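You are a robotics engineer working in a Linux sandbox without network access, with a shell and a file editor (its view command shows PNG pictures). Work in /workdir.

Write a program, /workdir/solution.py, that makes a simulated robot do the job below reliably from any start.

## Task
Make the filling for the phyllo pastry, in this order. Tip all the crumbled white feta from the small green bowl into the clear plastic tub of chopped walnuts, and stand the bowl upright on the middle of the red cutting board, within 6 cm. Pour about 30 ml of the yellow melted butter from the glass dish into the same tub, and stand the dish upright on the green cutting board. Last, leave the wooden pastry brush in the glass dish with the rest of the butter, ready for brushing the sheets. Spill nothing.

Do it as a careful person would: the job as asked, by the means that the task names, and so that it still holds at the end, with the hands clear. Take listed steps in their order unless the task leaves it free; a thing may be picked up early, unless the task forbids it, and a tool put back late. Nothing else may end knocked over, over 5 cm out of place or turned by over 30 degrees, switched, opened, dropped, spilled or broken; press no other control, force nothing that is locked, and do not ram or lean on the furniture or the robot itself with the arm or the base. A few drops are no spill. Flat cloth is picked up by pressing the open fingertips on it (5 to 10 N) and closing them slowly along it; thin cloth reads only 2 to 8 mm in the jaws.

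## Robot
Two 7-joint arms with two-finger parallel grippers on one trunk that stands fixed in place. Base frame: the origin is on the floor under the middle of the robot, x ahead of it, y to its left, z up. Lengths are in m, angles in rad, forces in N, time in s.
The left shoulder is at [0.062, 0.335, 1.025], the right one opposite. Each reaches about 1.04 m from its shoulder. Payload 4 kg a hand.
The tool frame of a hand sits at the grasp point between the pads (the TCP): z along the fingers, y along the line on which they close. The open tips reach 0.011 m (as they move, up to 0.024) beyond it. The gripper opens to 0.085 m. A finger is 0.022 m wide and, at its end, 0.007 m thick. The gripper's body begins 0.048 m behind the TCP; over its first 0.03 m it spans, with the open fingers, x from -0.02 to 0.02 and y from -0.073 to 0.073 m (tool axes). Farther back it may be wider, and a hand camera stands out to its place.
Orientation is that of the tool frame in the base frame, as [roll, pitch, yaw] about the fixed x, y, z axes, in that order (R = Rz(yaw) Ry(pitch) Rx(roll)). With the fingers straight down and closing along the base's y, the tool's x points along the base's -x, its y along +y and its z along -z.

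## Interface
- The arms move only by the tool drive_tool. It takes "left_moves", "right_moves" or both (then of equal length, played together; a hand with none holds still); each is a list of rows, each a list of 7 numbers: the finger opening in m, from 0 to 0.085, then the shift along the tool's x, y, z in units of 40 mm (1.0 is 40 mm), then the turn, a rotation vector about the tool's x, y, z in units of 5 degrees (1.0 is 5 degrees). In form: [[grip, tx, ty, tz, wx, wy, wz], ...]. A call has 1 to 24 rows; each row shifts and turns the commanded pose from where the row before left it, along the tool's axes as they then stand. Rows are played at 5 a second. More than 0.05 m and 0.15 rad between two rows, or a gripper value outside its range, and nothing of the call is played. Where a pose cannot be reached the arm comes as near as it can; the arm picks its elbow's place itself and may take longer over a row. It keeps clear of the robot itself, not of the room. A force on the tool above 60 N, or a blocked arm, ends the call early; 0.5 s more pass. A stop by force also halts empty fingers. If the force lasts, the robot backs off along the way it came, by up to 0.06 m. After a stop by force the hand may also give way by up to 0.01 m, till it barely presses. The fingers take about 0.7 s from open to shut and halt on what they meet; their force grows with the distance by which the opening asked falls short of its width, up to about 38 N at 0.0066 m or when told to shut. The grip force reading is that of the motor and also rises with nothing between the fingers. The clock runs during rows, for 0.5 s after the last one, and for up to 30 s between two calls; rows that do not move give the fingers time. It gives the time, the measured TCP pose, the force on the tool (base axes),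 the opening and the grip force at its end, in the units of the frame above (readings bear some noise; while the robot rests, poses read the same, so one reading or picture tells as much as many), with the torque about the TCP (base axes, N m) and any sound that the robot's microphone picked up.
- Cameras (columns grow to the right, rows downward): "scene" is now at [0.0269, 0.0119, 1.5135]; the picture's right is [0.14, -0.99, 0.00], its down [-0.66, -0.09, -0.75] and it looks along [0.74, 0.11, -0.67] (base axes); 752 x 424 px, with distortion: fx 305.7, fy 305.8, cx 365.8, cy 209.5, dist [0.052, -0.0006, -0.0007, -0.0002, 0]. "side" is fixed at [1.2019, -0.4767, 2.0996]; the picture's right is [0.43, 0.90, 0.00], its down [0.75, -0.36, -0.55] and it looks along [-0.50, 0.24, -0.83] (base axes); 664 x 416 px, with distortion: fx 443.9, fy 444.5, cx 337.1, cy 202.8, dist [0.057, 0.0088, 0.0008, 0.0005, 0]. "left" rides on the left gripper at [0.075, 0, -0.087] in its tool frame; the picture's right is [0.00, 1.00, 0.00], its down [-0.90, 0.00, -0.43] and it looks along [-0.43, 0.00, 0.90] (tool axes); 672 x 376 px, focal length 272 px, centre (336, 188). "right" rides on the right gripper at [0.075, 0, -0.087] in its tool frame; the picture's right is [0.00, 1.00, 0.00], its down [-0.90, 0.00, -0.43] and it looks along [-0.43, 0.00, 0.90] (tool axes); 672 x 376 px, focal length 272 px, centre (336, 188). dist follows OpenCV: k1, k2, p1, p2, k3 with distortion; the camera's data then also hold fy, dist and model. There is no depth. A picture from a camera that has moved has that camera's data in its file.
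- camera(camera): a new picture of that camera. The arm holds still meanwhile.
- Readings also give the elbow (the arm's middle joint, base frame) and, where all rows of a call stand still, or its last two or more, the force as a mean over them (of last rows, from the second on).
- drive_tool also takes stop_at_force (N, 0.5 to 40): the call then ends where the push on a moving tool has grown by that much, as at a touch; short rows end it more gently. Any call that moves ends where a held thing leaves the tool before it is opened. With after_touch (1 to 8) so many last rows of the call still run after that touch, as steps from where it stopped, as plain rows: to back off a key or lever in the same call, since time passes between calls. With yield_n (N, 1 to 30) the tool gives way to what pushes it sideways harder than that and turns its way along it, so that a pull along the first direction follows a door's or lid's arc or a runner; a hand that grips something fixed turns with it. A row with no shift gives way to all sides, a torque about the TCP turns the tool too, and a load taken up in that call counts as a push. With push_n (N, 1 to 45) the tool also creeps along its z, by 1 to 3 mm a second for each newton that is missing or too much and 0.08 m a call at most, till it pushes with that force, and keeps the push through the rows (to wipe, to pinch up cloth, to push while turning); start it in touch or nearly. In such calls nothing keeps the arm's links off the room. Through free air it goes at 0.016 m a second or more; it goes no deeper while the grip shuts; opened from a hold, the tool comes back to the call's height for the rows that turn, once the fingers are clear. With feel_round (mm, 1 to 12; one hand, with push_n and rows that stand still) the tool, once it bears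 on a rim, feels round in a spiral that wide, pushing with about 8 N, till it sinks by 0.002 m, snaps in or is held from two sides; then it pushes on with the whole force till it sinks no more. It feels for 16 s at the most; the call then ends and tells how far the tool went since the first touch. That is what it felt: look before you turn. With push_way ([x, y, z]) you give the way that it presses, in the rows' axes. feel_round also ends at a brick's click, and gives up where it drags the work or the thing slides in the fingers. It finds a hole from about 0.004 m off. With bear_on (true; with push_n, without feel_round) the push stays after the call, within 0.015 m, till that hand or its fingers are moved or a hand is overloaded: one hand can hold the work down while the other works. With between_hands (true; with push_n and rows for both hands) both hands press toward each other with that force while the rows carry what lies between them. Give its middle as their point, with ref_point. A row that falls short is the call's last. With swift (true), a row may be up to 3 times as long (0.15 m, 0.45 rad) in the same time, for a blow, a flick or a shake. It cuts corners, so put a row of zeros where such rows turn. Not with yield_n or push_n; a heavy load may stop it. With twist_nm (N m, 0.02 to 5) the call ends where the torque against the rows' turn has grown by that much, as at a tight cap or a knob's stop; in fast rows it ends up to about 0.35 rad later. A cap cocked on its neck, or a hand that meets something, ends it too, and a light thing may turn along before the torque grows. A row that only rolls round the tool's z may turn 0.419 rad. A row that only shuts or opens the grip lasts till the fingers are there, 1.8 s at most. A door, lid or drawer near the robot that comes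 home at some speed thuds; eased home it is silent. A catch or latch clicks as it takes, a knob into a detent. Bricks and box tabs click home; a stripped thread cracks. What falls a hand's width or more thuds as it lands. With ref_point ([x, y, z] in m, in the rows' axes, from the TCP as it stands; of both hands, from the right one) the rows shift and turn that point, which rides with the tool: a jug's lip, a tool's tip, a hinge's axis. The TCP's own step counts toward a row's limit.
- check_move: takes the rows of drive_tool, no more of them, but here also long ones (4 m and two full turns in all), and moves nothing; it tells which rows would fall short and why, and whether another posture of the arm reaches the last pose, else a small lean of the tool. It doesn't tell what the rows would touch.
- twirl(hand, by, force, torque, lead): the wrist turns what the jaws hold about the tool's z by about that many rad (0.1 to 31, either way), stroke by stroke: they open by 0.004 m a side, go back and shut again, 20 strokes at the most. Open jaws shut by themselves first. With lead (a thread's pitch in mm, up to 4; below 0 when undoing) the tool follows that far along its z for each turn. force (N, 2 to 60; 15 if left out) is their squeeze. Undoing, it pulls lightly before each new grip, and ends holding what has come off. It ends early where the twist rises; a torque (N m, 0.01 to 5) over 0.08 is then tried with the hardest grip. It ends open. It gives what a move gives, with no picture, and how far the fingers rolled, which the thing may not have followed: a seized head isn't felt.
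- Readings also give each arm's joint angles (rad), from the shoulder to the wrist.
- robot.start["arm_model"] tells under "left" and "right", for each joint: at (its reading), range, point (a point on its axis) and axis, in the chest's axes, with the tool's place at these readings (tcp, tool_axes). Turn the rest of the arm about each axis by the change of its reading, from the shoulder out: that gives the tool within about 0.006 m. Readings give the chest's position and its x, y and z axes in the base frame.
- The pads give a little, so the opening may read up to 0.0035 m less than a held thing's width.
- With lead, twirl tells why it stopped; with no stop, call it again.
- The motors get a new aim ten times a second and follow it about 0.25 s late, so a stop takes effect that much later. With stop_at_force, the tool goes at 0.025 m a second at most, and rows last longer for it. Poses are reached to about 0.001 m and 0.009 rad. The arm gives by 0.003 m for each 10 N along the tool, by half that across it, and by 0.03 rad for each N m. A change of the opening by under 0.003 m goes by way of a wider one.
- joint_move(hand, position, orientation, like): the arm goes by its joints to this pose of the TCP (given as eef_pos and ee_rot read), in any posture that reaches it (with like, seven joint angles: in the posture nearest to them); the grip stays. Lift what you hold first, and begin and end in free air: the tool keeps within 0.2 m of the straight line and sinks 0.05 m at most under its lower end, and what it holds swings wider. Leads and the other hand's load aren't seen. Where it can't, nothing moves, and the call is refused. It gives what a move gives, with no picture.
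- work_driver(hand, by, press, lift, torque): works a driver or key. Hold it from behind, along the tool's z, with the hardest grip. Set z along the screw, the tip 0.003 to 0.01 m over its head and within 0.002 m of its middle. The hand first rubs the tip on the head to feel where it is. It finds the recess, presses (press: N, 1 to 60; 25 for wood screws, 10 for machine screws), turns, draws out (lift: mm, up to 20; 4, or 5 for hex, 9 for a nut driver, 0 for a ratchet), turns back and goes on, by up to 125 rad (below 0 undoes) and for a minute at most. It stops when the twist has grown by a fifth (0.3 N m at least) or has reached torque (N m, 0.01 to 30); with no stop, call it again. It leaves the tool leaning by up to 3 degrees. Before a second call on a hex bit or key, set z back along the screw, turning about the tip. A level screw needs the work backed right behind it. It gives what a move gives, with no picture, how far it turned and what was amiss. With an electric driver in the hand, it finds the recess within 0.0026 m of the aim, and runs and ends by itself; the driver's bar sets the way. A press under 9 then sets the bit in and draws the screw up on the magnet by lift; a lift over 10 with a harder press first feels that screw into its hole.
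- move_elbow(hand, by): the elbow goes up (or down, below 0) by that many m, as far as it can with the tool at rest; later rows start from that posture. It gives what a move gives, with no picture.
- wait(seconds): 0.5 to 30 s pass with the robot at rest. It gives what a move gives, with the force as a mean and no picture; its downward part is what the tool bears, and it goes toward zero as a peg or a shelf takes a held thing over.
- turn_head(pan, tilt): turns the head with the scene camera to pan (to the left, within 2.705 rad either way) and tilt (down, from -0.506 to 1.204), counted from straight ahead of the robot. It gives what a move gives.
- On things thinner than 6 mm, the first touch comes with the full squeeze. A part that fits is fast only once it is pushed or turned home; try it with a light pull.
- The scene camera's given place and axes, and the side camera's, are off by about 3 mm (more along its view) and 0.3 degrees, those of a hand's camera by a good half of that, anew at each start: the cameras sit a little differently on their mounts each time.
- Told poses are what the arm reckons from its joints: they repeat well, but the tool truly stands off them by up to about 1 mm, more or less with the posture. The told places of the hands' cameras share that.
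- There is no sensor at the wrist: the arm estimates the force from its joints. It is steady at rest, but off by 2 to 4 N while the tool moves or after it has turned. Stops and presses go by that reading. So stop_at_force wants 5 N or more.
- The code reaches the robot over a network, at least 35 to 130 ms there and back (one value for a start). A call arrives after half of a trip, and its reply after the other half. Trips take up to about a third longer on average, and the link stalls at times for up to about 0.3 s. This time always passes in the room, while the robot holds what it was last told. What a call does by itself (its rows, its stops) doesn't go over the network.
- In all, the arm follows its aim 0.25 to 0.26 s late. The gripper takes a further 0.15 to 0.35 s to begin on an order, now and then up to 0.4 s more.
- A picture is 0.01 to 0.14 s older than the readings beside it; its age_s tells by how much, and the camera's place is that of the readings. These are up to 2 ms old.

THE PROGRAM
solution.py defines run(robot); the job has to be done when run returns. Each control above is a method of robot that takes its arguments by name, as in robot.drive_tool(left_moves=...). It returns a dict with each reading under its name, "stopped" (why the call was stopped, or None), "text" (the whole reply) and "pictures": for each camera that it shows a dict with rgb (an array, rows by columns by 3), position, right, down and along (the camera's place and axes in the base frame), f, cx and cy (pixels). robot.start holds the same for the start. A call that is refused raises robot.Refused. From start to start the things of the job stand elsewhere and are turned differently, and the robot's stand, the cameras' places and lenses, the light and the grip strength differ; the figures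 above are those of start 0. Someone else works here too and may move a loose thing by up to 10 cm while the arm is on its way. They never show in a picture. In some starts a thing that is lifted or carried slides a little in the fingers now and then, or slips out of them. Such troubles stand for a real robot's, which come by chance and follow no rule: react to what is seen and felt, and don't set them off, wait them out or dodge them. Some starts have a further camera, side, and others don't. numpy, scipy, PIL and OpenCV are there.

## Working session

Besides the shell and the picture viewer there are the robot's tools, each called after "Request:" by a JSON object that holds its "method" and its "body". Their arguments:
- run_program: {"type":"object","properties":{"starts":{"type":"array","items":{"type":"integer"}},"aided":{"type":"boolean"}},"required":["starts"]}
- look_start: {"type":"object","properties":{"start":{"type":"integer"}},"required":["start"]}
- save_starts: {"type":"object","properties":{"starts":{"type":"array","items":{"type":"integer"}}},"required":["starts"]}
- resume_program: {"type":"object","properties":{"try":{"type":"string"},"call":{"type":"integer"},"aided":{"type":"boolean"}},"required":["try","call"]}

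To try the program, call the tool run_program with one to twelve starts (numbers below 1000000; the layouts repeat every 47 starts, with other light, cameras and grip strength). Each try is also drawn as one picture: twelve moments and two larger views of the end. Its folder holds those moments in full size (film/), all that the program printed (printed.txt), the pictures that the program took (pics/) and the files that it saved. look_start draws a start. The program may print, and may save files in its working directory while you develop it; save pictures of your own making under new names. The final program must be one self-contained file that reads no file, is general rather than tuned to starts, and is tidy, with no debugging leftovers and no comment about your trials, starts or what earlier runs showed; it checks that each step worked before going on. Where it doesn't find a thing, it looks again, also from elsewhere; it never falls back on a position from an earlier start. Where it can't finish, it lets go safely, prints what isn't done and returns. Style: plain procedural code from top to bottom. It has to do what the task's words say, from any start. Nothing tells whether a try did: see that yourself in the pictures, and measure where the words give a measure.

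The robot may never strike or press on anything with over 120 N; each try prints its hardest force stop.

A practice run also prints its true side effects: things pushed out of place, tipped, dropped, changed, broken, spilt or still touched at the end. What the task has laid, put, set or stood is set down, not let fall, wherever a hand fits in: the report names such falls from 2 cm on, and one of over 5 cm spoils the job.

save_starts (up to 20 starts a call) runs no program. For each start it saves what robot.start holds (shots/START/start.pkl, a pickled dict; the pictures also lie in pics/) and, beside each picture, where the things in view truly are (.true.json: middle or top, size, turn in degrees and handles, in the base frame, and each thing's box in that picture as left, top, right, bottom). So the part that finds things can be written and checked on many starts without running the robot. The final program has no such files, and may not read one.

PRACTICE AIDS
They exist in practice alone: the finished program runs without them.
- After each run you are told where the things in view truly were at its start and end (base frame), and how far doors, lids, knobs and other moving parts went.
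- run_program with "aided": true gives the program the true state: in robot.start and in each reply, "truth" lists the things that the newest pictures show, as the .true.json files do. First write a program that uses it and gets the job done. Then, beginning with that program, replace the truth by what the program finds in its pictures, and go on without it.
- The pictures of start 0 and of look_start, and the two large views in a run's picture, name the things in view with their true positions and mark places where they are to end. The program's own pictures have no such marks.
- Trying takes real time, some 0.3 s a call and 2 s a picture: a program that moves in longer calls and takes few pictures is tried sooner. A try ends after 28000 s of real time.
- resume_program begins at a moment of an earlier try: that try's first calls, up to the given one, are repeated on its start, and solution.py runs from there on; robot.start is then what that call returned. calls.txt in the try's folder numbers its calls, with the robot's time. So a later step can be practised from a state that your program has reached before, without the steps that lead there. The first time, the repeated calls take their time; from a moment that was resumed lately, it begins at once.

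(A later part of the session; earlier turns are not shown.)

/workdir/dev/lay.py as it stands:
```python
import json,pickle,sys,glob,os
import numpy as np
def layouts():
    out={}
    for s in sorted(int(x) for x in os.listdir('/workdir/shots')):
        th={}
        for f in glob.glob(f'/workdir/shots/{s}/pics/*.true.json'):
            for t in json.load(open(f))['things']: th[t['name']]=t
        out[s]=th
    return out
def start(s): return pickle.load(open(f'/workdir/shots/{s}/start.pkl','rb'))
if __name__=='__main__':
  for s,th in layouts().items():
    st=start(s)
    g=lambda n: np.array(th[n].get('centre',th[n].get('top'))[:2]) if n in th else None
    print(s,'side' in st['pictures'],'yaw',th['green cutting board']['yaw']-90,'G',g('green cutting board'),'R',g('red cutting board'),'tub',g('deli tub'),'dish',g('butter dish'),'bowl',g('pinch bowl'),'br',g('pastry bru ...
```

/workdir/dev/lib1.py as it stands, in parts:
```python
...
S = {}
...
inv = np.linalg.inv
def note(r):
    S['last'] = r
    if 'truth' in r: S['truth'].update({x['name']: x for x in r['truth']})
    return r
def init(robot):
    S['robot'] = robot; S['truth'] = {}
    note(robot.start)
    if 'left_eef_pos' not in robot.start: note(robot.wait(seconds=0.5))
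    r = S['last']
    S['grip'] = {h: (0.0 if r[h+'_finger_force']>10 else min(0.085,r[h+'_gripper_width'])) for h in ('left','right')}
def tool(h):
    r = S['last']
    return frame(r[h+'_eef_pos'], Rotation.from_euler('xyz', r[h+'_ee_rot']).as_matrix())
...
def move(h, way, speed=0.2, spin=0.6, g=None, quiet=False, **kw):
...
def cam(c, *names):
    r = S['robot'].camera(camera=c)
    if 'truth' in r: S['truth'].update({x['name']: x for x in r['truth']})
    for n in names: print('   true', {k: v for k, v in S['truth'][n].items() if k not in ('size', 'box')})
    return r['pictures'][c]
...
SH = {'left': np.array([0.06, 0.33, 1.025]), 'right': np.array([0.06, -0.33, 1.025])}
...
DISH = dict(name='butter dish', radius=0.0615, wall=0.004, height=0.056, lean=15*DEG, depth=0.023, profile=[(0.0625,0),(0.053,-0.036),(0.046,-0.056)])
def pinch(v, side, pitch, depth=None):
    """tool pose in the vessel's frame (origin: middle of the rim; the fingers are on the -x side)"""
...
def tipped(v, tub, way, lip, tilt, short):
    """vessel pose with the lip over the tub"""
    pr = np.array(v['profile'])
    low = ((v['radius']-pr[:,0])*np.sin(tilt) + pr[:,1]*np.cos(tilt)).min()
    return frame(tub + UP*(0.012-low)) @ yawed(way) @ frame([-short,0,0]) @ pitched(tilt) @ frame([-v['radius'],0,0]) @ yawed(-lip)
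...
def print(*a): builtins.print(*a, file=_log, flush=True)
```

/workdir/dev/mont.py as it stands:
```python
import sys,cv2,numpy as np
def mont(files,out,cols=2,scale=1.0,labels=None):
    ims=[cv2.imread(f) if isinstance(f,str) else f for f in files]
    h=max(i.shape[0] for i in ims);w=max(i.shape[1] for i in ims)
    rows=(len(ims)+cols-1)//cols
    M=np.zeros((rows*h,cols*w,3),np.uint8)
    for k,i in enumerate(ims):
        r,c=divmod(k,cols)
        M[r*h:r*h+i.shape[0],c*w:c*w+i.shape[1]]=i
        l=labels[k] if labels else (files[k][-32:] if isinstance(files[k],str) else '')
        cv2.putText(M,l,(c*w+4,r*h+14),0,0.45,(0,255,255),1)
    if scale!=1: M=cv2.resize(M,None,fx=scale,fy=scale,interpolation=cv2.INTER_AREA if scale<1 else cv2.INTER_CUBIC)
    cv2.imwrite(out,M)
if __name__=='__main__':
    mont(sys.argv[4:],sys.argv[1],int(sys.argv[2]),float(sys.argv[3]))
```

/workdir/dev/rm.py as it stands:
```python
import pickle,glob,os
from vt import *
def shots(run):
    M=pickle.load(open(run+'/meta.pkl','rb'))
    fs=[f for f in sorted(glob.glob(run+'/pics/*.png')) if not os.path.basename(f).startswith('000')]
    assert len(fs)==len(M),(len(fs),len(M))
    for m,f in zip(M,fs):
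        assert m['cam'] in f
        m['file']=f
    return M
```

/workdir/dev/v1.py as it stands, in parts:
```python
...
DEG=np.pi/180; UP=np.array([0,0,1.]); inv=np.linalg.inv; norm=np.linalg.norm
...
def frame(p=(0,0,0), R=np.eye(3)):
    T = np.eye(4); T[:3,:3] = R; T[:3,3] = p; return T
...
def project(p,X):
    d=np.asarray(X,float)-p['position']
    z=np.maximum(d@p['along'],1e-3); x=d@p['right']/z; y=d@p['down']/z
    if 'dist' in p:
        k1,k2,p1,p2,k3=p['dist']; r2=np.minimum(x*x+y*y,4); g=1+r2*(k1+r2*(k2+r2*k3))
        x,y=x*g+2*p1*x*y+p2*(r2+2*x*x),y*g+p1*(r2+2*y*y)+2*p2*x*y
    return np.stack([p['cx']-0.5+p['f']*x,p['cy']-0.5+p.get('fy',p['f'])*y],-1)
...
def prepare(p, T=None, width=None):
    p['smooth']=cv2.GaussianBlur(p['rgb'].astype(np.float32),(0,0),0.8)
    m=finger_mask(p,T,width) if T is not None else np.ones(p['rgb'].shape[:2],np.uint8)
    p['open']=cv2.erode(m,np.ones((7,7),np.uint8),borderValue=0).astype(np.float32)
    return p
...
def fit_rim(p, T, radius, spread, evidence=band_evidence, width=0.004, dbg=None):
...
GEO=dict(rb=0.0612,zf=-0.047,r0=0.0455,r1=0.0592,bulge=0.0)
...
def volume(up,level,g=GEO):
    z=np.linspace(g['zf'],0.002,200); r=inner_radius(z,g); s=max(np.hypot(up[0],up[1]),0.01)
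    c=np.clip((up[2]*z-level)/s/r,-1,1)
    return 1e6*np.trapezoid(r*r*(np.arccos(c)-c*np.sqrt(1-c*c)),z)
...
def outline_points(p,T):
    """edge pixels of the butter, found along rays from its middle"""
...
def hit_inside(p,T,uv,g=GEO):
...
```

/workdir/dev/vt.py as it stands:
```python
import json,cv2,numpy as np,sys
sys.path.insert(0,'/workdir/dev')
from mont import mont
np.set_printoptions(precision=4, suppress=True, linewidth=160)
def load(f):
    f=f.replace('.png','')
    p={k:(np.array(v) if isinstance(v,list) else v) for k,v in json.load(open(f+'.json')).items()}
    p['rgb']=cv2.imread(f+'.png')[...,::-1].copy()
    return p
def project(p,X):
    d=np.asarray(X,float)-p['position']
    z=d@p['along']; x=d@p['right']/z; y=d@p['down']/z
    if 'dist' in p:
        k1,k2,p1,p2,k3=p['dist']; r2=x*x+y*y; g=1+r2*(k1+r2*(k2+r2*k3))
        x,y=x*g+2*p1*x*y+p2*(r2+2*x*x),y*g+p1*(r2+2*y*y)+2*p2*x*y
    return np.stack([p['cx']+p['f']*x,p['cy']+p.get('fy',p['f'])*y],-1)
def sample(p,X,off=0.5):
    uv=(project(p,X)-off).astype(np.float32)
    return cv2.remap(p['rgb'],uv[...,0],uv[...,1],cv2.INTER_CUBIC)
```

View /workdir/dev/m1.png

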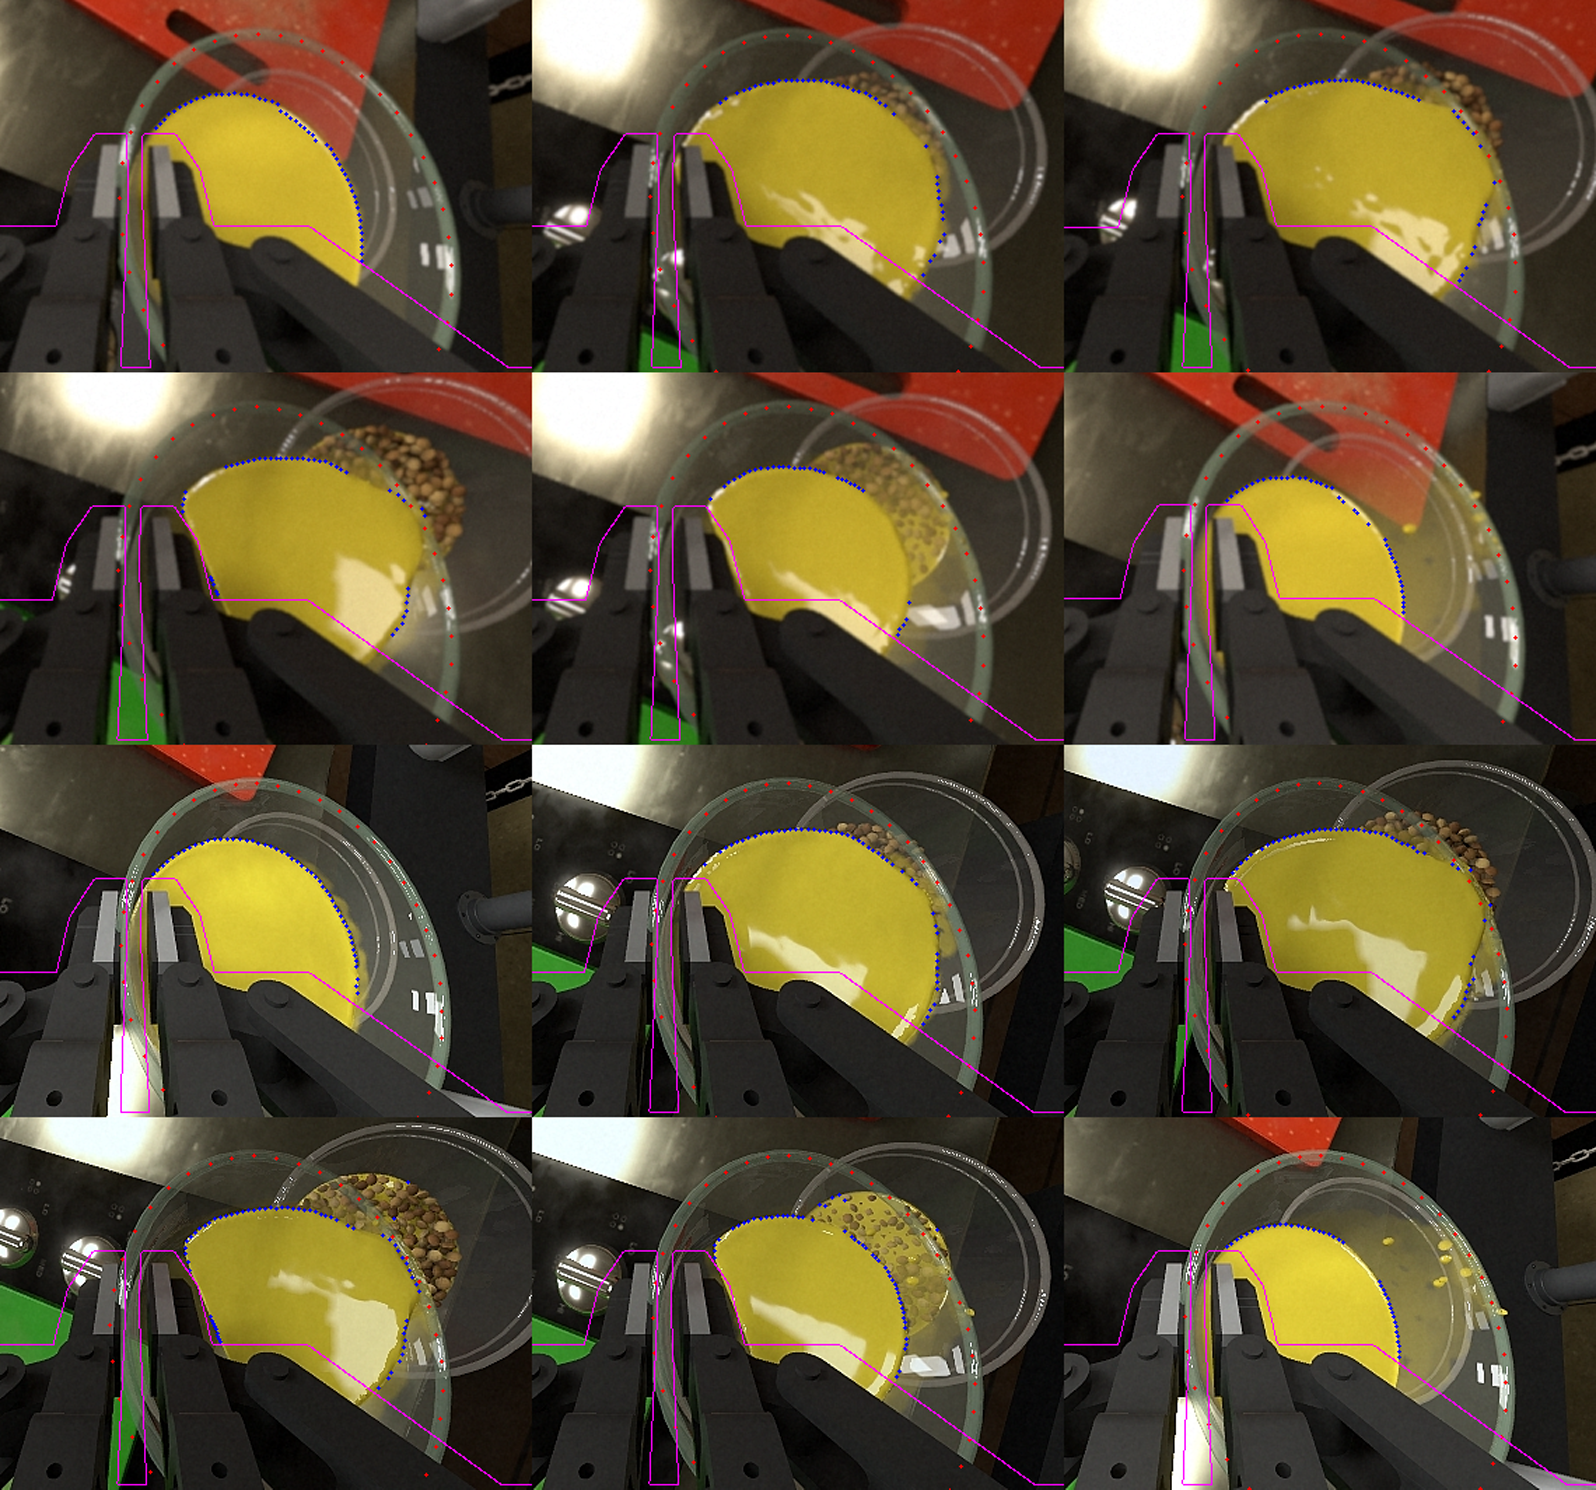

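```bash
cd /workdir/dev; cat > t4.py <<'E'
from v1 import *
import pickle
np.set_printoptions(precision=1,suppress=True,linewidth=220)
D=pickle.load(open('cal.pkl','rb'))
for run in ('010_start3','010_start16'):
    ds=[d for d in D if d['run']==run]
    C=lambda p: frame(p['position'],np.column_stack([p['right'],p['down'],p['along']]))
    rel=[inv(C(d['p']))@d['T'] for d in ds if d['tag'] in('a0','a15','a26','b26','b0')]
    R=Rotation.from_matrix([r[:3,:3] for r in rel]).mean().as_matrix(); rel=frame(np.mean([r[:3,3] for r in rel],0),R)
    for d in ds:
        T=d['T'] if d['tag'] in('pre','gripped','dish1') else C(d['p'])@rel
        P=hit_inside(d['p'],T,d['uv']); lv=P@T[2,:3]*1000
        a=np.degrees(np.arctan2(P[:,1],P[:,0])); fl=P[:,2]<GEO['zf']+1e-5
        row=[np.median(lv[(abs(a-c)<10)&~fl]) if ((abs(a-c)<10)&~fl).any() else np.nan for c in range(-60,161,20)]
        print(run,d['tag'].ljust(7),'tilt %4.1f'%(np.arccos(min(1,T[2,2]))/DEG),np.array(row),'floor %.1f'%(np.median(lv[fl]) if fl.any() else 0),'V %.1f'%volume(T[2,:3],np.median(lv[~fl])/1000), 'Vfl %.1f'%(volume(T[2,:3],np.median(lv[fl])/1000) if fl.any() else 0))
for t in range(28,46,2):
    up=np.array([-np.sin(t*DEG),0,np.cos(t*DEG)])
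    print(t,'lip level %.1f'%(1000*(-0.0612*np.sin(t*DEG)+0.002)),'%.1f'%volume(up,-0.0612*np.sin(t*DEG)+0.002))
E
python3 t4.py
```

```text
010_start3 pre     tilt  0.0 [-30.2 -30.6 -31.2 -31.7 -32.8   nan   nan   nan   nan   nan   nan -43.8] floor -47.0 V 117.6 Vfl 0.7
010_start3 gripped tilt  4.7 [  nan   nan -33.  -33.2 -33.3 -33.3 -33.2 -32.9 -32.1 -31.5   nan   nan] floor 0.0 V 97.7 Vfl 0.0
010_start3 a0      tilt  2.3 [  nan   nan -29.5 -29.7 -29.9 -32.3 -32.7 -30.7 -31.1 -31.7 -33.2   nan] floor 0.0 V 117.0 Vfl 0.0
010_start3 a15     tilt 16.6 [  nan   nan -30.9 -32.1 -31.9 -31.7 -31.1 -30.6 -30.2 -29.5 -28.8   nan] floor 0.0 V 110.0 Vfl 0.0
010_start3 a26     tilt 27.8 [  nan   nan -31.3 -32.3 -32.5 -32.6 -32.  -31.3 -29.2 -27.8   nan   nan] floor 0.0 V 100.8 Vfl 0.0
010_start3 a31     tilt 32.8 [  nan   nan -32.4 -33.6 -31.5 -31.5 -34.2 -32.3 -30.9   nan   nan   nan] floor 0.0 V 95.5 Vfl 0.0
010_start3 a34     tilt 36.0 [  nan   nan -35.4   nan -33.2 -37.1 -36.4 -34.4 -33.2   nan   nan   nan] floor 0.0 V 79.2 Vfl 0.0
010_start3 a37     tilt 38.7 [  nan   nan -37.6 -39.2 -34.8 -37.  -37.6 -36.4 -35.1   nan   nan   nan] floor -33.1 V 65.4 Vfl 91.8
010_start3 a40     tilt 41.9 [  nan   nan -40.3 -33.3 -36.4 -42.1 -39.7 -38.7 -37.3   nan   nan   nan] floor -35.1 V 55.6 Vfl 79.6
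010_start3 a40+    tilt 41.9 [  nan   nan -40.  -33.2 -33.6   nan -29.4 -38.8 -38.6   nan   nan   nan] floor -35.7 V 59.6 Vfl 75.8
010_start3 a40+    tilt 41.9 [  nan   nan -41.  -33.1 -32.9 -38.6 -26.8 -39.9 -38.8   nan   nan   nan] floor -36.6 V 57.3 Vfl 70.5
010_start3 b26     tilt 28.2 [  nan   nan -39.8 -40.3   nan -40.6 -40.5 -39.3 -38.2   nan   nan   nan] floor -39.1 V 49.8 Vfl 52.8
010_start3 b0      tilt  2.0 [  nan   nan -38.2 -38.1 -38.2 -41.  -40.  -38.8 -39.6 -40.7 -42.1   nan] floor 0.0 V 56.2 Vfl 0.0
010_start3 dish1   tilt  0.0 [-40.3 -40.2 -40.1 -40.  -41.9 -38.4 -38.5 -39.2 -43.    nan   nan   nan] floor -47.0 V 48.1 Vfl 0.7
010_start16 pre     tilt  0.0 [-30.2 -30.5 -30.5 -30.7   nan   nan   nan   nan   nan   nan   nan -43.2] floor -47.0 V 120.0 Vfl 0.7
010_start16 gripped tilt  0.2 [  nan   nan -29.6 -29.8 -30.2 -30.3 -30.4 -30.9 -31.2   nan   nan   nan] floor 0.0 V 120.5 Vfl 0.0
010_start16 a0      tilt  3.4 [  nan   nan -29.9 -29.4 -29.1 -28.4 -28.5 -28.7 -29.  -29.9 -30.4   nan] floor 0.0 V 130.7 Vfl 0.0
010_start16 a15     tilt 17.3 [  nan   nan -30.9 -31.1 -31.2 -31.1 -31.1 -30.8 -30.4 -29.3 -28.3   nan] floor 0.0 V 109.5 Vfl 0.0
010_start16 a26     tilt 28.5 [  nan   nan -30.6 -32.4 -31.9 -32.5 -31.1 -30.6 -29.6 -28.9   nan   nan] floor 0.0 V 105.2 Vfl 0.0
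010_start16 a31     tilt 33.6 [  nan   nan -33.6 -35.  -31.  -33.  -33.4 -32.5 -31.2 -32.1   nan   nan] floor -33.8 V 91.2 Vfl 85.5
010_start16 a34     tilt 36.6 [  nan   nan -36.4 -36.6 -34.9 -35.8 -36.5 -35.4 -33.2 -34.8   nan   nan] floor -34.9 V 73.2 Vfl 79.2
010_start16 a37     tilt 39.0 [  nan   nan -38.  -39.3 -37.1 -36.7 -38.3 -37.2 -36.    nan   nan   nan] floor -34.2 V 64.1 Vfl 84.8
010_start16 a40     tilt 42.8 [  nan   nan -41.5 -41.8 -40.2 -33.1 -27.4 -39.  -39.    nan   nan   nan] floor -36.3 V 56.6 Vfl 72.9
010_start16 a40+    tilt 42.8 [  nan   nan -41.5 -39.  -37.1 -25.9 -25.3 -40.  -39.9   nan   nan   nan] floor -36.7 V 54.5 Vfl 70.8
010_start16 a40+    tilt 42.8 [  nan   nan -41.6 -43.  -42.1 -39.7 -36.6 -40.  -39.8   nan   nan   nan] floor -36.9 V 48.9 Vfl 69.3
010_start16 b26     tilt 28.8 [  nan   nan -40.1 -41.4 -41.7 -41.6 -30.4 -39.1 -38.7   nan   nan   nan] floor -38.9 V 45.1 Vfl 53.9
010_start16 b0      tilt  2.9 [  nan   nan -38.4 -38.5 -38.3   nan -38.1 -39.3 -40.1 -41.8   nan   nan] floor 0.0 V 58.1 Vfl 0.0
010_start16 dish1   tilt  0.0 [-39.7 -39.6 -39.6 -40.8 -39.9 -39.4 -39.4 -39.3 -42.    nan   nan   nan] floor -47.0 V 50.8 Vfl 0.7
28 lip level -26.7 139.6
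30 lip level -28.6 123.5
32 lip level -30.4 109.1
34 lip level -32.2 96.4
36 lip level -34.0 85.0
38 lip level -35.7 74.8
40 lip level -37.3 65.7
42 lip level -39.0 57.6
44 lip level -40.5 50.3
```

```bash
cd /workdir; ls runs/006_start0 runs/007_start0; grep -rih "spil" runs/*/*.txt runs/*/*.json 2>/dev/null | cut -c1-400 | head; tail -3 runs/006_start0/calls.txt | cut -c1-200
```

```text
runs/006_start0:
calls.txt
film
film.png
pics
printed.txt
solution.py

runs/007_start0:
calls.txt
film
film.png
log.txt
pics
printed.txt
solution.py
69 102.9 s camera
70 105.3 s drive_tool
71 105.4 s camera
```

```bash
cd /workdir; sed -n 14,20p runs/010_start3/calls.txt; cat > dev/e6.py <<'E'
META = []
def shot(c, tag):
    cam(c); META.append(dict(cam=c, tag=tag, truth=dict(S['truth']), tool={h: tool(h) for h in SH}, t=S['last']['time_s']))
    pickle.dump(META, open('meta.pkl','wb'))
def run(robot):
    init(robot)
    h = 'left'; v = DISH
    G = pinch(v, 1, 45*DEG, 0.033)
    P = lambda a: tipped(v, np.array([0.66, 0.14, 1.024]), -135*DEG, 25*DEG, a*DEG, 0.005) @ G
    move(h, [P(0)], speed=0.15); note(robot.wait(seconds=2.0)); shot(h, 'a0')
    move(h, [P(26)], spin=0.15); note(robot.wait(seconds=2.0)); shot(h, 'a26')
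    move(h, [P(34)], spin=0.1); note(robot.wait(seconds=3.0)); shot(h, 'a34')
    move(h, [P(26)], spin=0.2); note(robot.wait(seconds=2.0)); shot(h, 'b26')
    move(h, [P(0)], spin=0.2); note(robot.wait(seconds=2.0)); shot(h, 'b0')
E
cat dev/lib1.py dev/e6.py > solution.py
```

```text
14 31.5 s camera
15 35.5 s drive_tool
16 37.1 s wait
17 37.2 s camera
18 37.3 s camera
19 40.5 s drive_tool
20 42.0 s wait
```

Request:
{"method": "resume_program", "body": {"try": "010_start3", "call": 16, "aided": true}}

```text
start 3: the program ran to its end; ended at 68 s after 15 calls; force stops 0; side effects: spilled 35 ml or g; butter cup is still touched; something was spilt; picture: runs/011_start3/film.png
truly, at the start (base frame, m): pinch bowl middle [0.822, -0.243, 0.968], turned -1.0 degrees; deli tub middle [0.452, 0.204, 0.982], turned 90.0 degrees; red cutting board top [0.474, -0.089, 0.952], turned 82.0 degrees; butter dish middle [0.8, 0.027, 0.968], turned -180.0 degrees; green cutting board top [0.603, 0.565, 0.956], turned 90.0 degrees; pastry brush middle [0.445, -0.053, 0.957], turned -153.0 degrees; rear right hob knob middle [0.529, 0.333, 0.956], turned to 0.0 degrees (shut 0.0, open 240.0); serving spoon middle [0.588, -0.384, 0.95], turned -17.0 degrees; cutting board middle [0.474, -0.069, 0.946], turned 82.0 degrees
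truly, at the end (base frame, m): pinch bowl middle [0.822, -0.243, 0.968], turned -1.0 degrees; deli tub middle [0.452, 0.204, 0.982], turned 90.0 degrees; red cutting board top [0.474, -0.089, 0.952], turned 82.0 degrees; butter dish middle [0.709, 0.187, 1.061], turned 107.0 degrees; green cutting board top [0.603, 0.565, 0.956], turned 90.0 degrees; pastry brush middle [0.445, -0.053, 0.957], turned -153.0 degrees; front left hob knob middle [0.745, 0.333, 0.956], turned to 0.0 degrees (shut 0.0, open 240.0); front right hob knob middle [0.824, 0.332, 0.956], turned to 0.0 degrees (shut 0.0, open 240.0); rear left hob knob middle [0.614, 0.334, 0.956], turned to 0.0 degrees (shut 0.0, open 240.0); rear right hob knob middle [0.529, 0.333, 0.956], turned to 0.0 degrees (shut 0.0, open 240.0); cutting board middle [0.474, -0.069, 0.946], turned 82.0 degrees; cutting board middle [0.603, 0.577, 0.95], turned 91.0 degrees
truly, parts that move: rear right hob knob turns from 0 (shut) to 240 (open) degrees: 0 at the start, 0 to 0 on the way, 0 at the end; rear left hob knob turns from 0 (shut) to 240 (open) degrees: 0 at the start, 0 to 0 on the way, 0 at the end; front left hob knob turns from 0 (shut) to 240 (open) degrees: 0 at the start, 0 to 0 on the way, 0 at the end; front right hob knob turns from 0 (shut) to 240 (open) degrees: 0 at the start, 0 to 0 on the way, 0 at the end
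```

```bash
cd /workdir/dev; cat > t5.py <<'E'
from rm import shots, load, mont
from v1 import *
import pickle,time,sys
np.set_printoptions(precision=1,suppress=True,linewidth=200)
exec(open('lib1.py').read().split("BOWL = ")[1].join(["BOWL = ",""]).split("def tipped")[0])
G=pinch(DISH,1,45*DEG,0.033)
for run in sys.argv[1:]:
  ms=[m for m in shots('../runs/'+run) if m['cam']=='left']
  for m in ms:
    m['p']=p=prepare(load(m['file']),m['tool']['left'],0.0085)
    m['T'],s,v=fit_rim(p,m['tool']['left']@inv(G),GEO['rb'],[.004,.004,.004,.07,.07])
    m['uv']=outline_points(p,m['T'])
  rel=[inv(m['tool']['left'])@m['T'] for m in ms]
  rel=frame(np.median([r[:3,3] for r in rel],0),Rotation.from_matrix([r[:3,:3] for r in rel]).mean().as_matrix())
  for m in ms:
        T=m['tool']['left']@rel
        P=hit_inside(m['p'],T,m['uv']); lv=P@T[2,:3]*1000
        a=np.degrees(np.arctan2(P[:,1],P[:,0])); fl=P[:,2]<GEO['zf']+1e-5
        row=[np.median(lv[(abs(a-c)<10)&~fl]) if ((abs(a-c)<10)&~fl).any() else np.nan for c in range(-20,141,20)]
        print(run,m['tag'].ljust(7),'tilt %4.1f'%(np.arccos(min(1,T[2,2]))/DEG),m['truth']['butter dish']['tilt'],np.array(row),'floor %.1f'%(np.median(lv[fl]) if fl.any() else 0),'V %.1f'%volume(T[2,:3],np.median(lv[~fl])/1000), 'own fit', (m['T'][:3,3]-T[:3,3])*1000)
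E
python3 t5.py 011_start3
cd ..; sed -i 's/P(34)/P(31.5)/; s/a34/a31.5/' dev/e6.py; cat dev/lib1.py dev/e6.py > solution.py
```

```text
011_start3 a0      tilt  2.3 3 [-30.3 -30.  -30.1 -30.1 -32.4 -30.4 -30.6 -31.2 -31.6] floor 0.0 V 119.4 own fit [-0.  0.  0.]
011_start3 a26     tilt 27.7 28 [-31.7 -32.7 -32.3 -33.  -31.9 -31.3 -29.3 -28.2   nan] floor 0.0 V 97.2 own fit [ 0.  -0.1  0.1]
011_start3 a34     tilt 35.6 36 [  nan -36.4   nan   nan   nan -35.4 -34.    nan   nan] floor -34.0 V 75.9 own fit [-0.2  0.3 -0.3]
011_start3 b26     tilt 28.0 28 [  nan   nan   nan   nan   nan   nan -32.9   nan   nan] floor 0.0 V 90.9 own fit [ 0.4 -0.3  0.1]
011_start3 b0      tilt  2.2 2 [-34.9 -34.7 -34.7 -34.8 -36.9 -34.5 -34.9   nan -35. ] floor 0.0 V 86.1 own fit [ 0.3 -0.5 -0.8]
```

Request:
{"method": "resume_program", "body": {"try": "010_start3", "call": 16, "aided": true}}

```text
start 3: the program ran to its end; ended at 66 s after 15 calls; force stops 0; side effects: spilled 21 ml or g; butter cup is still touched; something was spilt; picture: runs/012_start3/film.png
truly, at the start (base frame, m): pinch bowl middle [0.822, -0.243, 0.968], turned -1.0 degrees; deli tub middle [0.452, 0.204, 0.982], turned 90.0 degrees; red cutting board top [0.474, -0.089, 0.952], turned 82.0 degrees; butter dish middle [0.8, 0.027, 0.968], turned -180.0 degrees; green cutting board top [0.603, 0.565, 0.956], turned 90.0 degrees; pastry brush middle [0.445, -0.053, 0.957], turned -153.0 degrees; rear right hob knob middle [0.529, 0.333, 0.956], turned to 0.0 degrees (shut 0.0, open 240.0); serving spoon middle [0.588, -0.384, 0.95], turned -17.0 degrees; cutting board middle [0.474, -0.069, 0.946], turned 82.0 degrees
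truly, at the end (base frame, m): pinch bowl middle [0.822, -0.243, 0.968], turned -1.0 degrees; deli tub middle [0.452, 0.204, 0.982], turned 90.0 degrees; red cutting board top [0.474, -0.089, 0.952], turned 82.0 degrees; butter dish middle [0.709, 0.187, 1.061], turned 108.0 degrees; green cutting board top [0.603, 0.565, 0.956], turned 90.0 degrees; pastry brush middle [0.445, -0.053, 0.957], turned -153.0 degrees; front left hob knob middle [0.745, 0.333, 0.956], turned to 0.0 degrees (shut 0.0, open 240.0); front right hob knob middle [0.824, 0.332, 0.956], turned to 0.0 degrees (shut 0.0, open 240.0); rear left hob knob middle [0.614, 0.334, 0.956], turned to 0.0 degrees (shut 0.0, open 240.0); rear right hob knob middle [0.529, 0.333, 0.956], turned to 0.0 degrees (shut 0.0, open 240.0); cutting board middle [0.474, -0.069, 0.946], turned 82.0 degrees; cutting board middle [0.603, 0.577, 0.95], turned 91.0 degrees
truly, parts that move: rear right hob knob turns from 0 (shut) to 240 (open) degrees: 0 at the start, 0 to 0 on the way, 0 at the end; rear left hob knob turns from 0 (shut) to 240 (open) degrees: 0 at the start, 0 to 0 on the way, 0 at the end; front left hob knob turns from 0 (shut) to 240 (open) degrees: 0 at the start, 0 to 0 on the way, 0 at the end; front right hob knob turns from 0 (shut) to 240 (open) degrees: 0 at the start, 0 to 0 on the way, 0 at the end
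```

```bash
cd /workdir/dev; python3 t5.py 012_start3; cd ..; python3 dev/mont.py dev/m1.png 3 0.8 $(ls runs/012_start3/pics/*left.png | tail -5) runs/011_start3/pics/$(ls runs/011_start3/pics | grep left.png | tail -3 | head -1)
cat > dev/e6.py <<'E'
META = []
def shot(c, tag):
    cam(c); META.append(dict(cam=c, tag=tag, truth=dict(S['truth']), tool={h: tool(h) for h in SH}, t=S['last']['time_s']))
    pickle.dump(META, open('meta.pkl','wb'))
def run(robot):
    init(robot)
    h = 'left'; v = DISH
    G = pinch(v, 1, 45*DEG, 0.033)
    P = lambda a: tipped(v, np.array([0.66, 0.14, 1.024]), -135*DEG, 25*DEG, a*DEG, 0.005) @ G
    move(h, [P(0)], speed=0.15); note(robot.wait(seconds=1.0)); shot(h, 'a0')
    move(h, [P(24)], spin=0.2)
    move(h, [P(29)], spin=0.1); note(robot.wait(seconds=3.0)); shot(h, 'a29')
    move(h, [P(0)], spin=0.25); note(robot.wait(seconds=1.0)); shot(h, 'b0')
E
cat dev/lib1.py dev/e6.py > solution.py
```

```text
012_start3 a0      tilt  2.3 2 [-30.1 -30.1 -29.9 -30.1 -30.2 -30.2 -30.1 -30.1 -30. ] floor 0.0 V 122.3 own fit [-0.  0. -0.]
012_start3 a26     tilt 27.6 28 [-30.9 -32.3 -33.1 -32.5 -31.2 -30.6 -29.2 -28.1   nan] floor 0.0 V 105.1 own fit [-0.   0.2  0.5]
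012_start3 a31.5   tilt 33.8 34 [-34.1 -35.    nan -32.6 -34.2 -33.4 -32.4   nan   nan] floor 0.0 V 87.8 own fit [ 0.   0.1 -0.6]
012_start3 b26     tilt 27.9 28 [-33.2 -22.1   nan -34.3 -34.  -33.2 -31.1 -31.6   nan] floor -37.3 V 86.2 own fit [ 0.2 -0.1  0.5]
012_start3 b0      tilt  2.1 2 [-32.7 -32.7 -32.5 -32.6 -32.6 -32.5 -32.4 -31.5 -30. ] floor 0.0 V 103.1 own fit [-0.  -0.4 -0.3]
```

View /workdir/dev/m1.png

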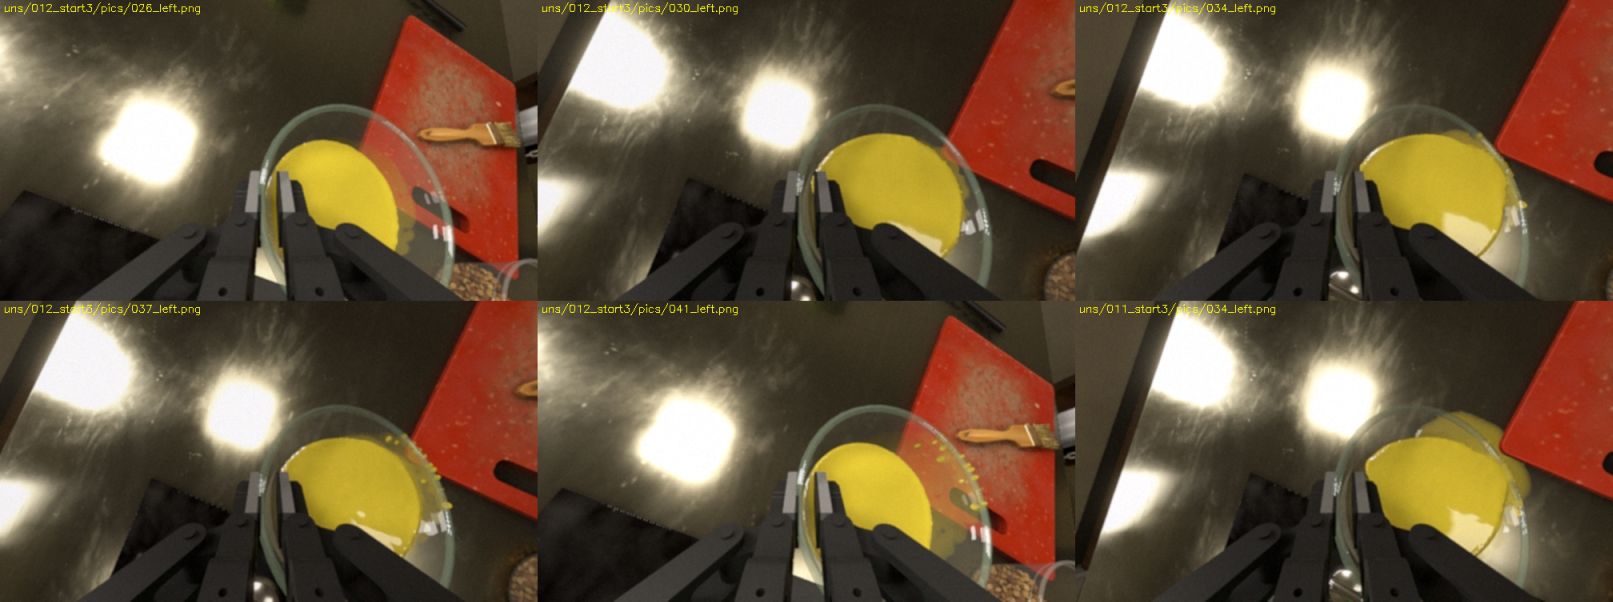

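Request:
{"method": "resume_program", "body": {"try": "010_start3", "call": 16, "aided": true}}

```text
start 3: the program ran to its end; ended at 56 s after 10 calls; force stops 0; side effects: butter cup is still touched; something was spilt; picture: runs/013_start3/film.png
truly, at the start (base frame, m): pinch bowl middle [0.822, -0.243, 0.968], turned -1.0 degrees; deli tub middle [0.452, 0.204, 0.982], turned 90.0 degrees; red cutting board top [0.474, -0.089, 0.952], turned 82.0 degrees; butter dish middle [0.8, 0.027, 0.968], turned -180.0 degrees; green cutting board top [0.603, 0.565, 0.956], turned 90.0 degrees; pastry brush middle [0.445, -0.053, 0.957], turned -153.0 degrees; rear right hob knob middle [0.529, 0.333, 0.956], turned to 0.0 degrees (shut 0.0, open 240.0); serving spoon middle [0.588, -0.384, 0.95], turned -17.0 degrees; cutting board middle [0.474, -0.069, 0.946], turned 82.0 degrees
truly, at the end (base frame, m): pinch bowl middle [0.822, -0.243, 0.968], turned -1.0 degrees; deli tub middle [0.452, 0.204, 0.982], turned 90.0 degrees; red cutting board top [0.474, -0.089, 0.952], turned 82.0 degrees; butter dish middle [0.71, 0.187, 1.06], turned 107.0 degrees; green cutting board top [0.603, 0.565, 0.956], turned 90.0 degrees; pastry brush middle [0.445, -0.053, 0.957], turned -153.0 degrees; front left hob knob middle [0.745, 0.333, 0.956], turned to 0.0 degrees (shut 0.0, open 240.0); front right hob knob middle [0.824, 0.332, 0.956], turned to 0.0 degrees (shut 0.0, open 240.0); rear left hob knob middle [0.614, 0.334, 0.956], turned to 0.0 degrees (shut 0.0, open 240.0); rear right hob knob middle [0.529, 0.333, 0.956], turned to 0.0 degrees (shut 0.0, open 240.0); cutting board middle [0.474, -0.069, 0.946], turned 82.0 degrees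; cutting board middle [0.603, 0.577, 0.95], turned 91.0 degrees
truly, parts that move: rear right hob knob turns from 0 (shut) to 240 (open) degrees: 0 at the start, 0 to 0 on the way, 0 at the end; rear left hob knob turns from 0 (shut) to 240 (open) degrees: 0 at the start, 0 to 0 on the way, 0 at the end; front left hob knob turns from 0 (shut) to 240 (open) degrees: 0 at the start, 0 to 0 on the way, 0 at the end; front right hob knob turns from 0 (shut) to 240 (open) degrees: 0 at the start, 0 to 0 on the way, 0 at the end
```

```bash
cd /workdir/dev; python3 t5.py 013_start3; python3 - <<'E'
from lay import *
L=layouts(); SH={'l':np.array([.06,.33]),'r':np.array([.06,-.33])}
for s,th in L.items():
    g=lambda n: np.array(th[n].get('centre',th[n].get('top'))[:2])
    d=lambda n: '%.2f/%.2f'%tuple(np.linalg.norm(g(n)-SH[h]) for h in 'lr') if n in th else '   -     '
    st=start(s)
    print(s,'dish',d('butter dish'),'bowl',d('pinch bowl'),'tub',d('deli tub'),'green',d('green cutting board'),'red',d('red cutting board'),np.round(st['left_eef_pos'],2),np.round(st['right_eef_pos'],2),st['head pan, tilt'])
print(start(0)['arm_model']['left'])
E
```

```text
013_start3 a0      tilt  2.2 2 [-29.9 -30.1 -29.8 -30.  -30.1 -30.1 -30.  -30.2 -30.1] floor 0.0 V 123.0 own fit [-0.2 -0.1  0. ]
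013_start3 a29     tilt 31.0 31 [-32.  -32.4 -30.3 -32.3 -32.9 -30.9 -29.7 -28.2   nan] floor 0.0 V 99.7 own fit [ 0.4 -0.5 -0.9]
013_start3 b0      tilt  2.2 2 [-30.9 -30.6 -30.6 -30.5 -30.5 -30.2 -29.8 -29.6 -28.7] floor 0.0 V 119.4 own fit [ 0.2 -0.3  0.3]
0 dish 0.99/0.99 bowl 1.06/0.82 tub 0.61/0.66 green 0.70/1.02 red 0.80/0.57 [0.35 0.15 1.27] [ 0.3  -0.58  1.27] [0.141, 0.73]
1 dish 0.74/1.19 bowl 0.78/1.11 tub 0.30/0.84 green 0.57/1.21 red 0.59/0.87 [0.36 0.41 1.27] [ 0.37 -0.34  1.13] [0.871, 0.564]
2 dish 0.96/0.96 bowl 1.10/0.86 tub 0.52/0.69 green 0.75/1.05 red 0.84/0.62 [0.35 0.13 1.27] [ 0.31 -0.57  1.27] [0.18, 0.747]
3 dish 0.80/0.82 bowl 0.95/0.77 tub 0.41/0.66 green 0.59/1.05 red 0.59/0.48 [0.33 0.17 1.27] [ 0.34 -0.54  1.27] [0.391, 0.871]
4 dish 0.92/0.93 bowl 1.04/0.84 tub 0.52/0.59 green 0.60/0.95 red 0.73/0.47 [0.35 0.13 1.27] [ 0.32 -0.19  1.27] [-0.003, 0.674]
5 dish 0.81/0.90 bowl 0.99/0.96 tub 0.38/0.81 green 0.73/1.18 red 0.60/0.62 [0.31 0.21 1.28] [ 0.37 -0.34  1.13] [0.276, 0.803]
6 dish 0.87/0.90 bowl 1.08/0.82 tub 0.52/0.59 green 0.60/0.95 red 0.73/0.47 [0.36 0.12 1.27] [ 0.3  -0.58  1.27] [0.117, 0.723]
7 dish 0.94/0.91 bowl 1.02/0.84 tub 0.45/0.61 green 0.65/0.98 red 0.77/0.52 [0.35 0.14 1.27] [ 0.31 -0.57  1.27] [0.113, 0.771]
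8 dish 0.96/0.98 bowl 1.12/0.87 tub 0.53/0.66 green 0.75/1.05 red 0.84/0.62 [0.35 0.13 1.27] [ 0.31 -0.58  1.28] [-0.014, 0.759]
9 dish 0.94/0.97 bowl 1.05/0.81 tub 0.56/0.62 green 0.65/0.98 red 0.77/0.52 [0.36 0.11 1.27] [ 0.3  -0.58  1.27] [0.122, 0.66]
10 dish 0.84/1.01 bowl 0.93/0.88 tub 0.30/0.77 green 0.64/1.13 red 0.52/0.54 [0.25 0.28 1.27] [ 0.37 -0.34  1.13] [0.269, 0.784]
11 dish 1.02/0.94 bowl 1.06/0.84 tub 0.50/0.63 green 0.70/1.02 red 0.80/0.57 [0.35 0.15 1.27] [ 0.32 -0.19  1.28] [0.051, 0.634]
12 dish 0.90/0.84 bowl 0.98/0.82 tub 0.54/0.66 green 0.66/1.02 red 0.73/0.53 [0.35 0.13 1.27] [ 0.31 -0.57  1.27] [0.25, 0.77]
13 dish 0.92/0.90 bowl 1.01/0.88 tub 0.51/0.61 green 0.69/0.98 red 0.84/0.57 [0.34 0.16 1.27] [ 0.34 -0.16  1.27] [0.005, 0.707]
14 dish 0.96/0.93 bowl 1.10/0.88 tub 0.50/0.64 green 0.70/1.02 red 0.80/0.57 [0.37 0.34 1.13] [ 0.3  -0.58  1.27] [0.129, 0.857]
15 dish 1.27/0.79 bowl 1.24/0.67 tub 0.72/0.40 green 0.96/0.81 red 0.94/0.35 [0.37 0.34 1.13] [ 0.17 -0.66  1.27] [-0.665, 0.571]
16 dish 0.94/1.00 bowl 1.04/0.90 tub 0.40/0.71 green 0.68/1.10 red 0.66/0.57 [0.32 0.2  1.27] [ 0.37 -0.34  1.13] [0.12, 0.738]
17 dish 0.92/0.95 bowl 1.04/0.91 tub 0.49/0.77 green 0.76/1.09 red 0.80/0.63 [0.35 0.13 1.27] [ 0.34 -0.15  1.27] [0.091, 0.677]
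18 dish 0.89/0.87 bowl 1.03/0.81 tub 0.52/0.59 green 0.60/0.95 red 0.73/0.47 [0.35 0.14 1.27] [ 0.32 -0.2   1.27] [0.101, 0.843]
19 dish 0.98/0.96 bowl 0.92/0.78 tub 0.56/0.62 green 0.65/0.98 red 0.77/0.52 [0.35 0.14 1.27] [ 0.35 -0.15  1.27] [0.035, 0.578]
20 dish 0.98/0.86 bowl 1.14/0.89 tub 0.54/0.60 green 0.69/0.98 red 0.84/0.57 [0.37 0.34 1.13] [ 0.32 -0.2   1.28] [0.119, 0.658]
21 dish 0.92/0.86 bowl 1.13/0.89 tub 0.48/0.58 green 0.64/0.95 red 0.80/0.52 [0.36 0.12 1.27] [ 0.32 -0.21  1.28] [-0.005, 0.817]
22 dish 0.84/0.97 bowl 0.94/0.92 tub 0.33/0.75 green 0.66/1.12 red 0.59/0.55 [0.3  0.22 1.27] [ 0.37 -0.34  1.13] [0.129, 0.855]
23 dish 0.99/0.94 bowl 1.11/0.89 tub 0.41/0.64 green 0.64/0.95 red 0.80/0.52 [0.35 0.14 1.27] [ 0.3  -0.58  1.28] [0.019, 0.843]
24 dish 0.94/0.94 bowl 1.11/0.85 tub 0.61/0.66 green 0.70/1.02 red 0.80/0.57 [0.35 0.13 1.27] [ 0.3  -0.59  1.27] [0.134, 0.571]
25 dish 0.86/0.89 bowl 0.97/0.88 tub 0.61/0.66 green 0.70/1.02 red 0.80/0.57 [0.33 0.18 1.27] [ 0.35 -0.14  1.27] [0.112, 0.819]
26 dish 0.81/0.88 bowl 1.02/0.81 tub 0.43/0.64 green 0.66/1.02 red 0.73/0.53 [0.35 0.14 1.28] [ 0.33 -0.55  1.27] [0.257, 0.897]
27 dish 1.01/0.97 bowl 1.12/0.90 tub 0.61/0.66 green 0.70/1.02 red 0.80/0.57 [0.37 0.34 1.13] [ 0.3  -0.58  1.27] [0.119, 0.798]
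28 dish 0.95/1.01 bowl 1.02/0.90 tub 0.43/0.64 green 0.66/1.02 red 0.73/0.53 [0.35 0.14 1.27] [ 0.37 -0.34  1.13] [0.079, 0.791]
29 dish 1.00/0.97 bowl 1.09/0.88 tub 0.48/0.65 green 0.69/0.98 red 0.84/0.57 [0.37 0.34 1.13] [ 0.3  -0.58  1.27] [-0.086, 0.6]
30 dish 1.26/0.82 bowl 1.29/0.70 tub 0.71/0.42 green 0.96/0.81 red 0.94/0.35 [0.37 0.34 1.13] [ 0.29 -0.36  1.27] [-0.784, 0.628]
31 dish 0.94/0.94 bowl 1.09/0.90 tub 0.59/0.69 green 0.71/1.05 red 0.77/0.58 [0.35 0.15 1.27] [ 0.31 -0.57  1.27] [0.152, 0.794]
32 dish 0.96/0.89 bowl 1.12/0.90 tub 0.49/0.62 green 0.70/1.02 red 0.80/0.57 [0.35 0.14 1.27] [ 0.33 -0.19  1.27] [0.016, 0.623]
33 dish 0.96/0.89 bowl 1.00/0.78 tub 0.59/0.59 green 0.64/0.95 red 0.80/0.52 [0.5  0.34 1.13] [ 0.32 -0.19  1.27] [-0.131, 0.658]
34 dish 1.00/1.02 bowl 1.12/0.90 tub 0.44/0.74 green 0.71/1.05 red 0.77/0.58 [0.35 0.14 1.27] [ 0.33 -0.56  1.27] [-0.021, 0.712]
{'at': [0.28554, 0.15516, -0.36931, 0.95539, 0.06248, 2.04029, 2.51921], 'range': [[-3.05433, 3.05433], [-2.19911, 2.19911], [-3.05433, 3.05433], [0.03491, 2.53073], [-3.05433, 3.05433], [-2.04204, 2.04204], [-3.05433, 3.05433]], 'point': [[0.06, 0.33, -0.1284], [0.0615, 0.3352, 0.0], [0.0945, 0.3321, 0.2079], [0.1219, 0.3179, 0.4161], [0.269, 0.2045, 0.5108], [0.3456, 0.1493, 0.5587], [0.3456, 0.1491, 0.3913]], 'axis': [[0.0, 0.0, -1.0], [0.2816, 0.9595, 0.0], [0.1483, -0.0435, 0.988], [0.6049, 0.7944, -0.0558], [0.7245, -0.5198, 0.4527], [0.5831, 0.8124, -0.0001], [0.0001, -0.0002, -1.0]], 'slides': [False, False, False, False, False, False, False], 'tcp': [0.3456, 0.1491, 0.2492], 'tool_axes': [[-1.0, 0.0, -0.0001], [0.0, 1.0, -0.0002], [0.0001, -0.0002, -1.0]]}
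```

```bash
cd /workdir/dev; cat > t6.py <<'E'
from lay import *
from v1 import *
from mont import mont
L=layouts(); ims=[]; lab=[]
for s,th in L.items():
    p=start(s)['pictures']['scene']; row=[]
    for n in ('butter dish','pinch bowl','deli tub'):
        if n not in th: row.append(np.zeros((56,56,3),np.uint8)); continue
        u,v=project(p,th[n]['centre']); k=1.3 if n=='deli tub' else 1
        row.append(cv2.resize(cv2.getRectSubPix(np.ascontiguousarray(p['rgb'][...,::-1]),(int(56*k),int(56*k)),(float(u),float(v))),(56,56)))
    ims.append(np.hstack(row)); lab.append(str(s))
mont(ims,'m1.png',5,1.85,lab)
E
python3 t6.py
```

```text
(no output)
```

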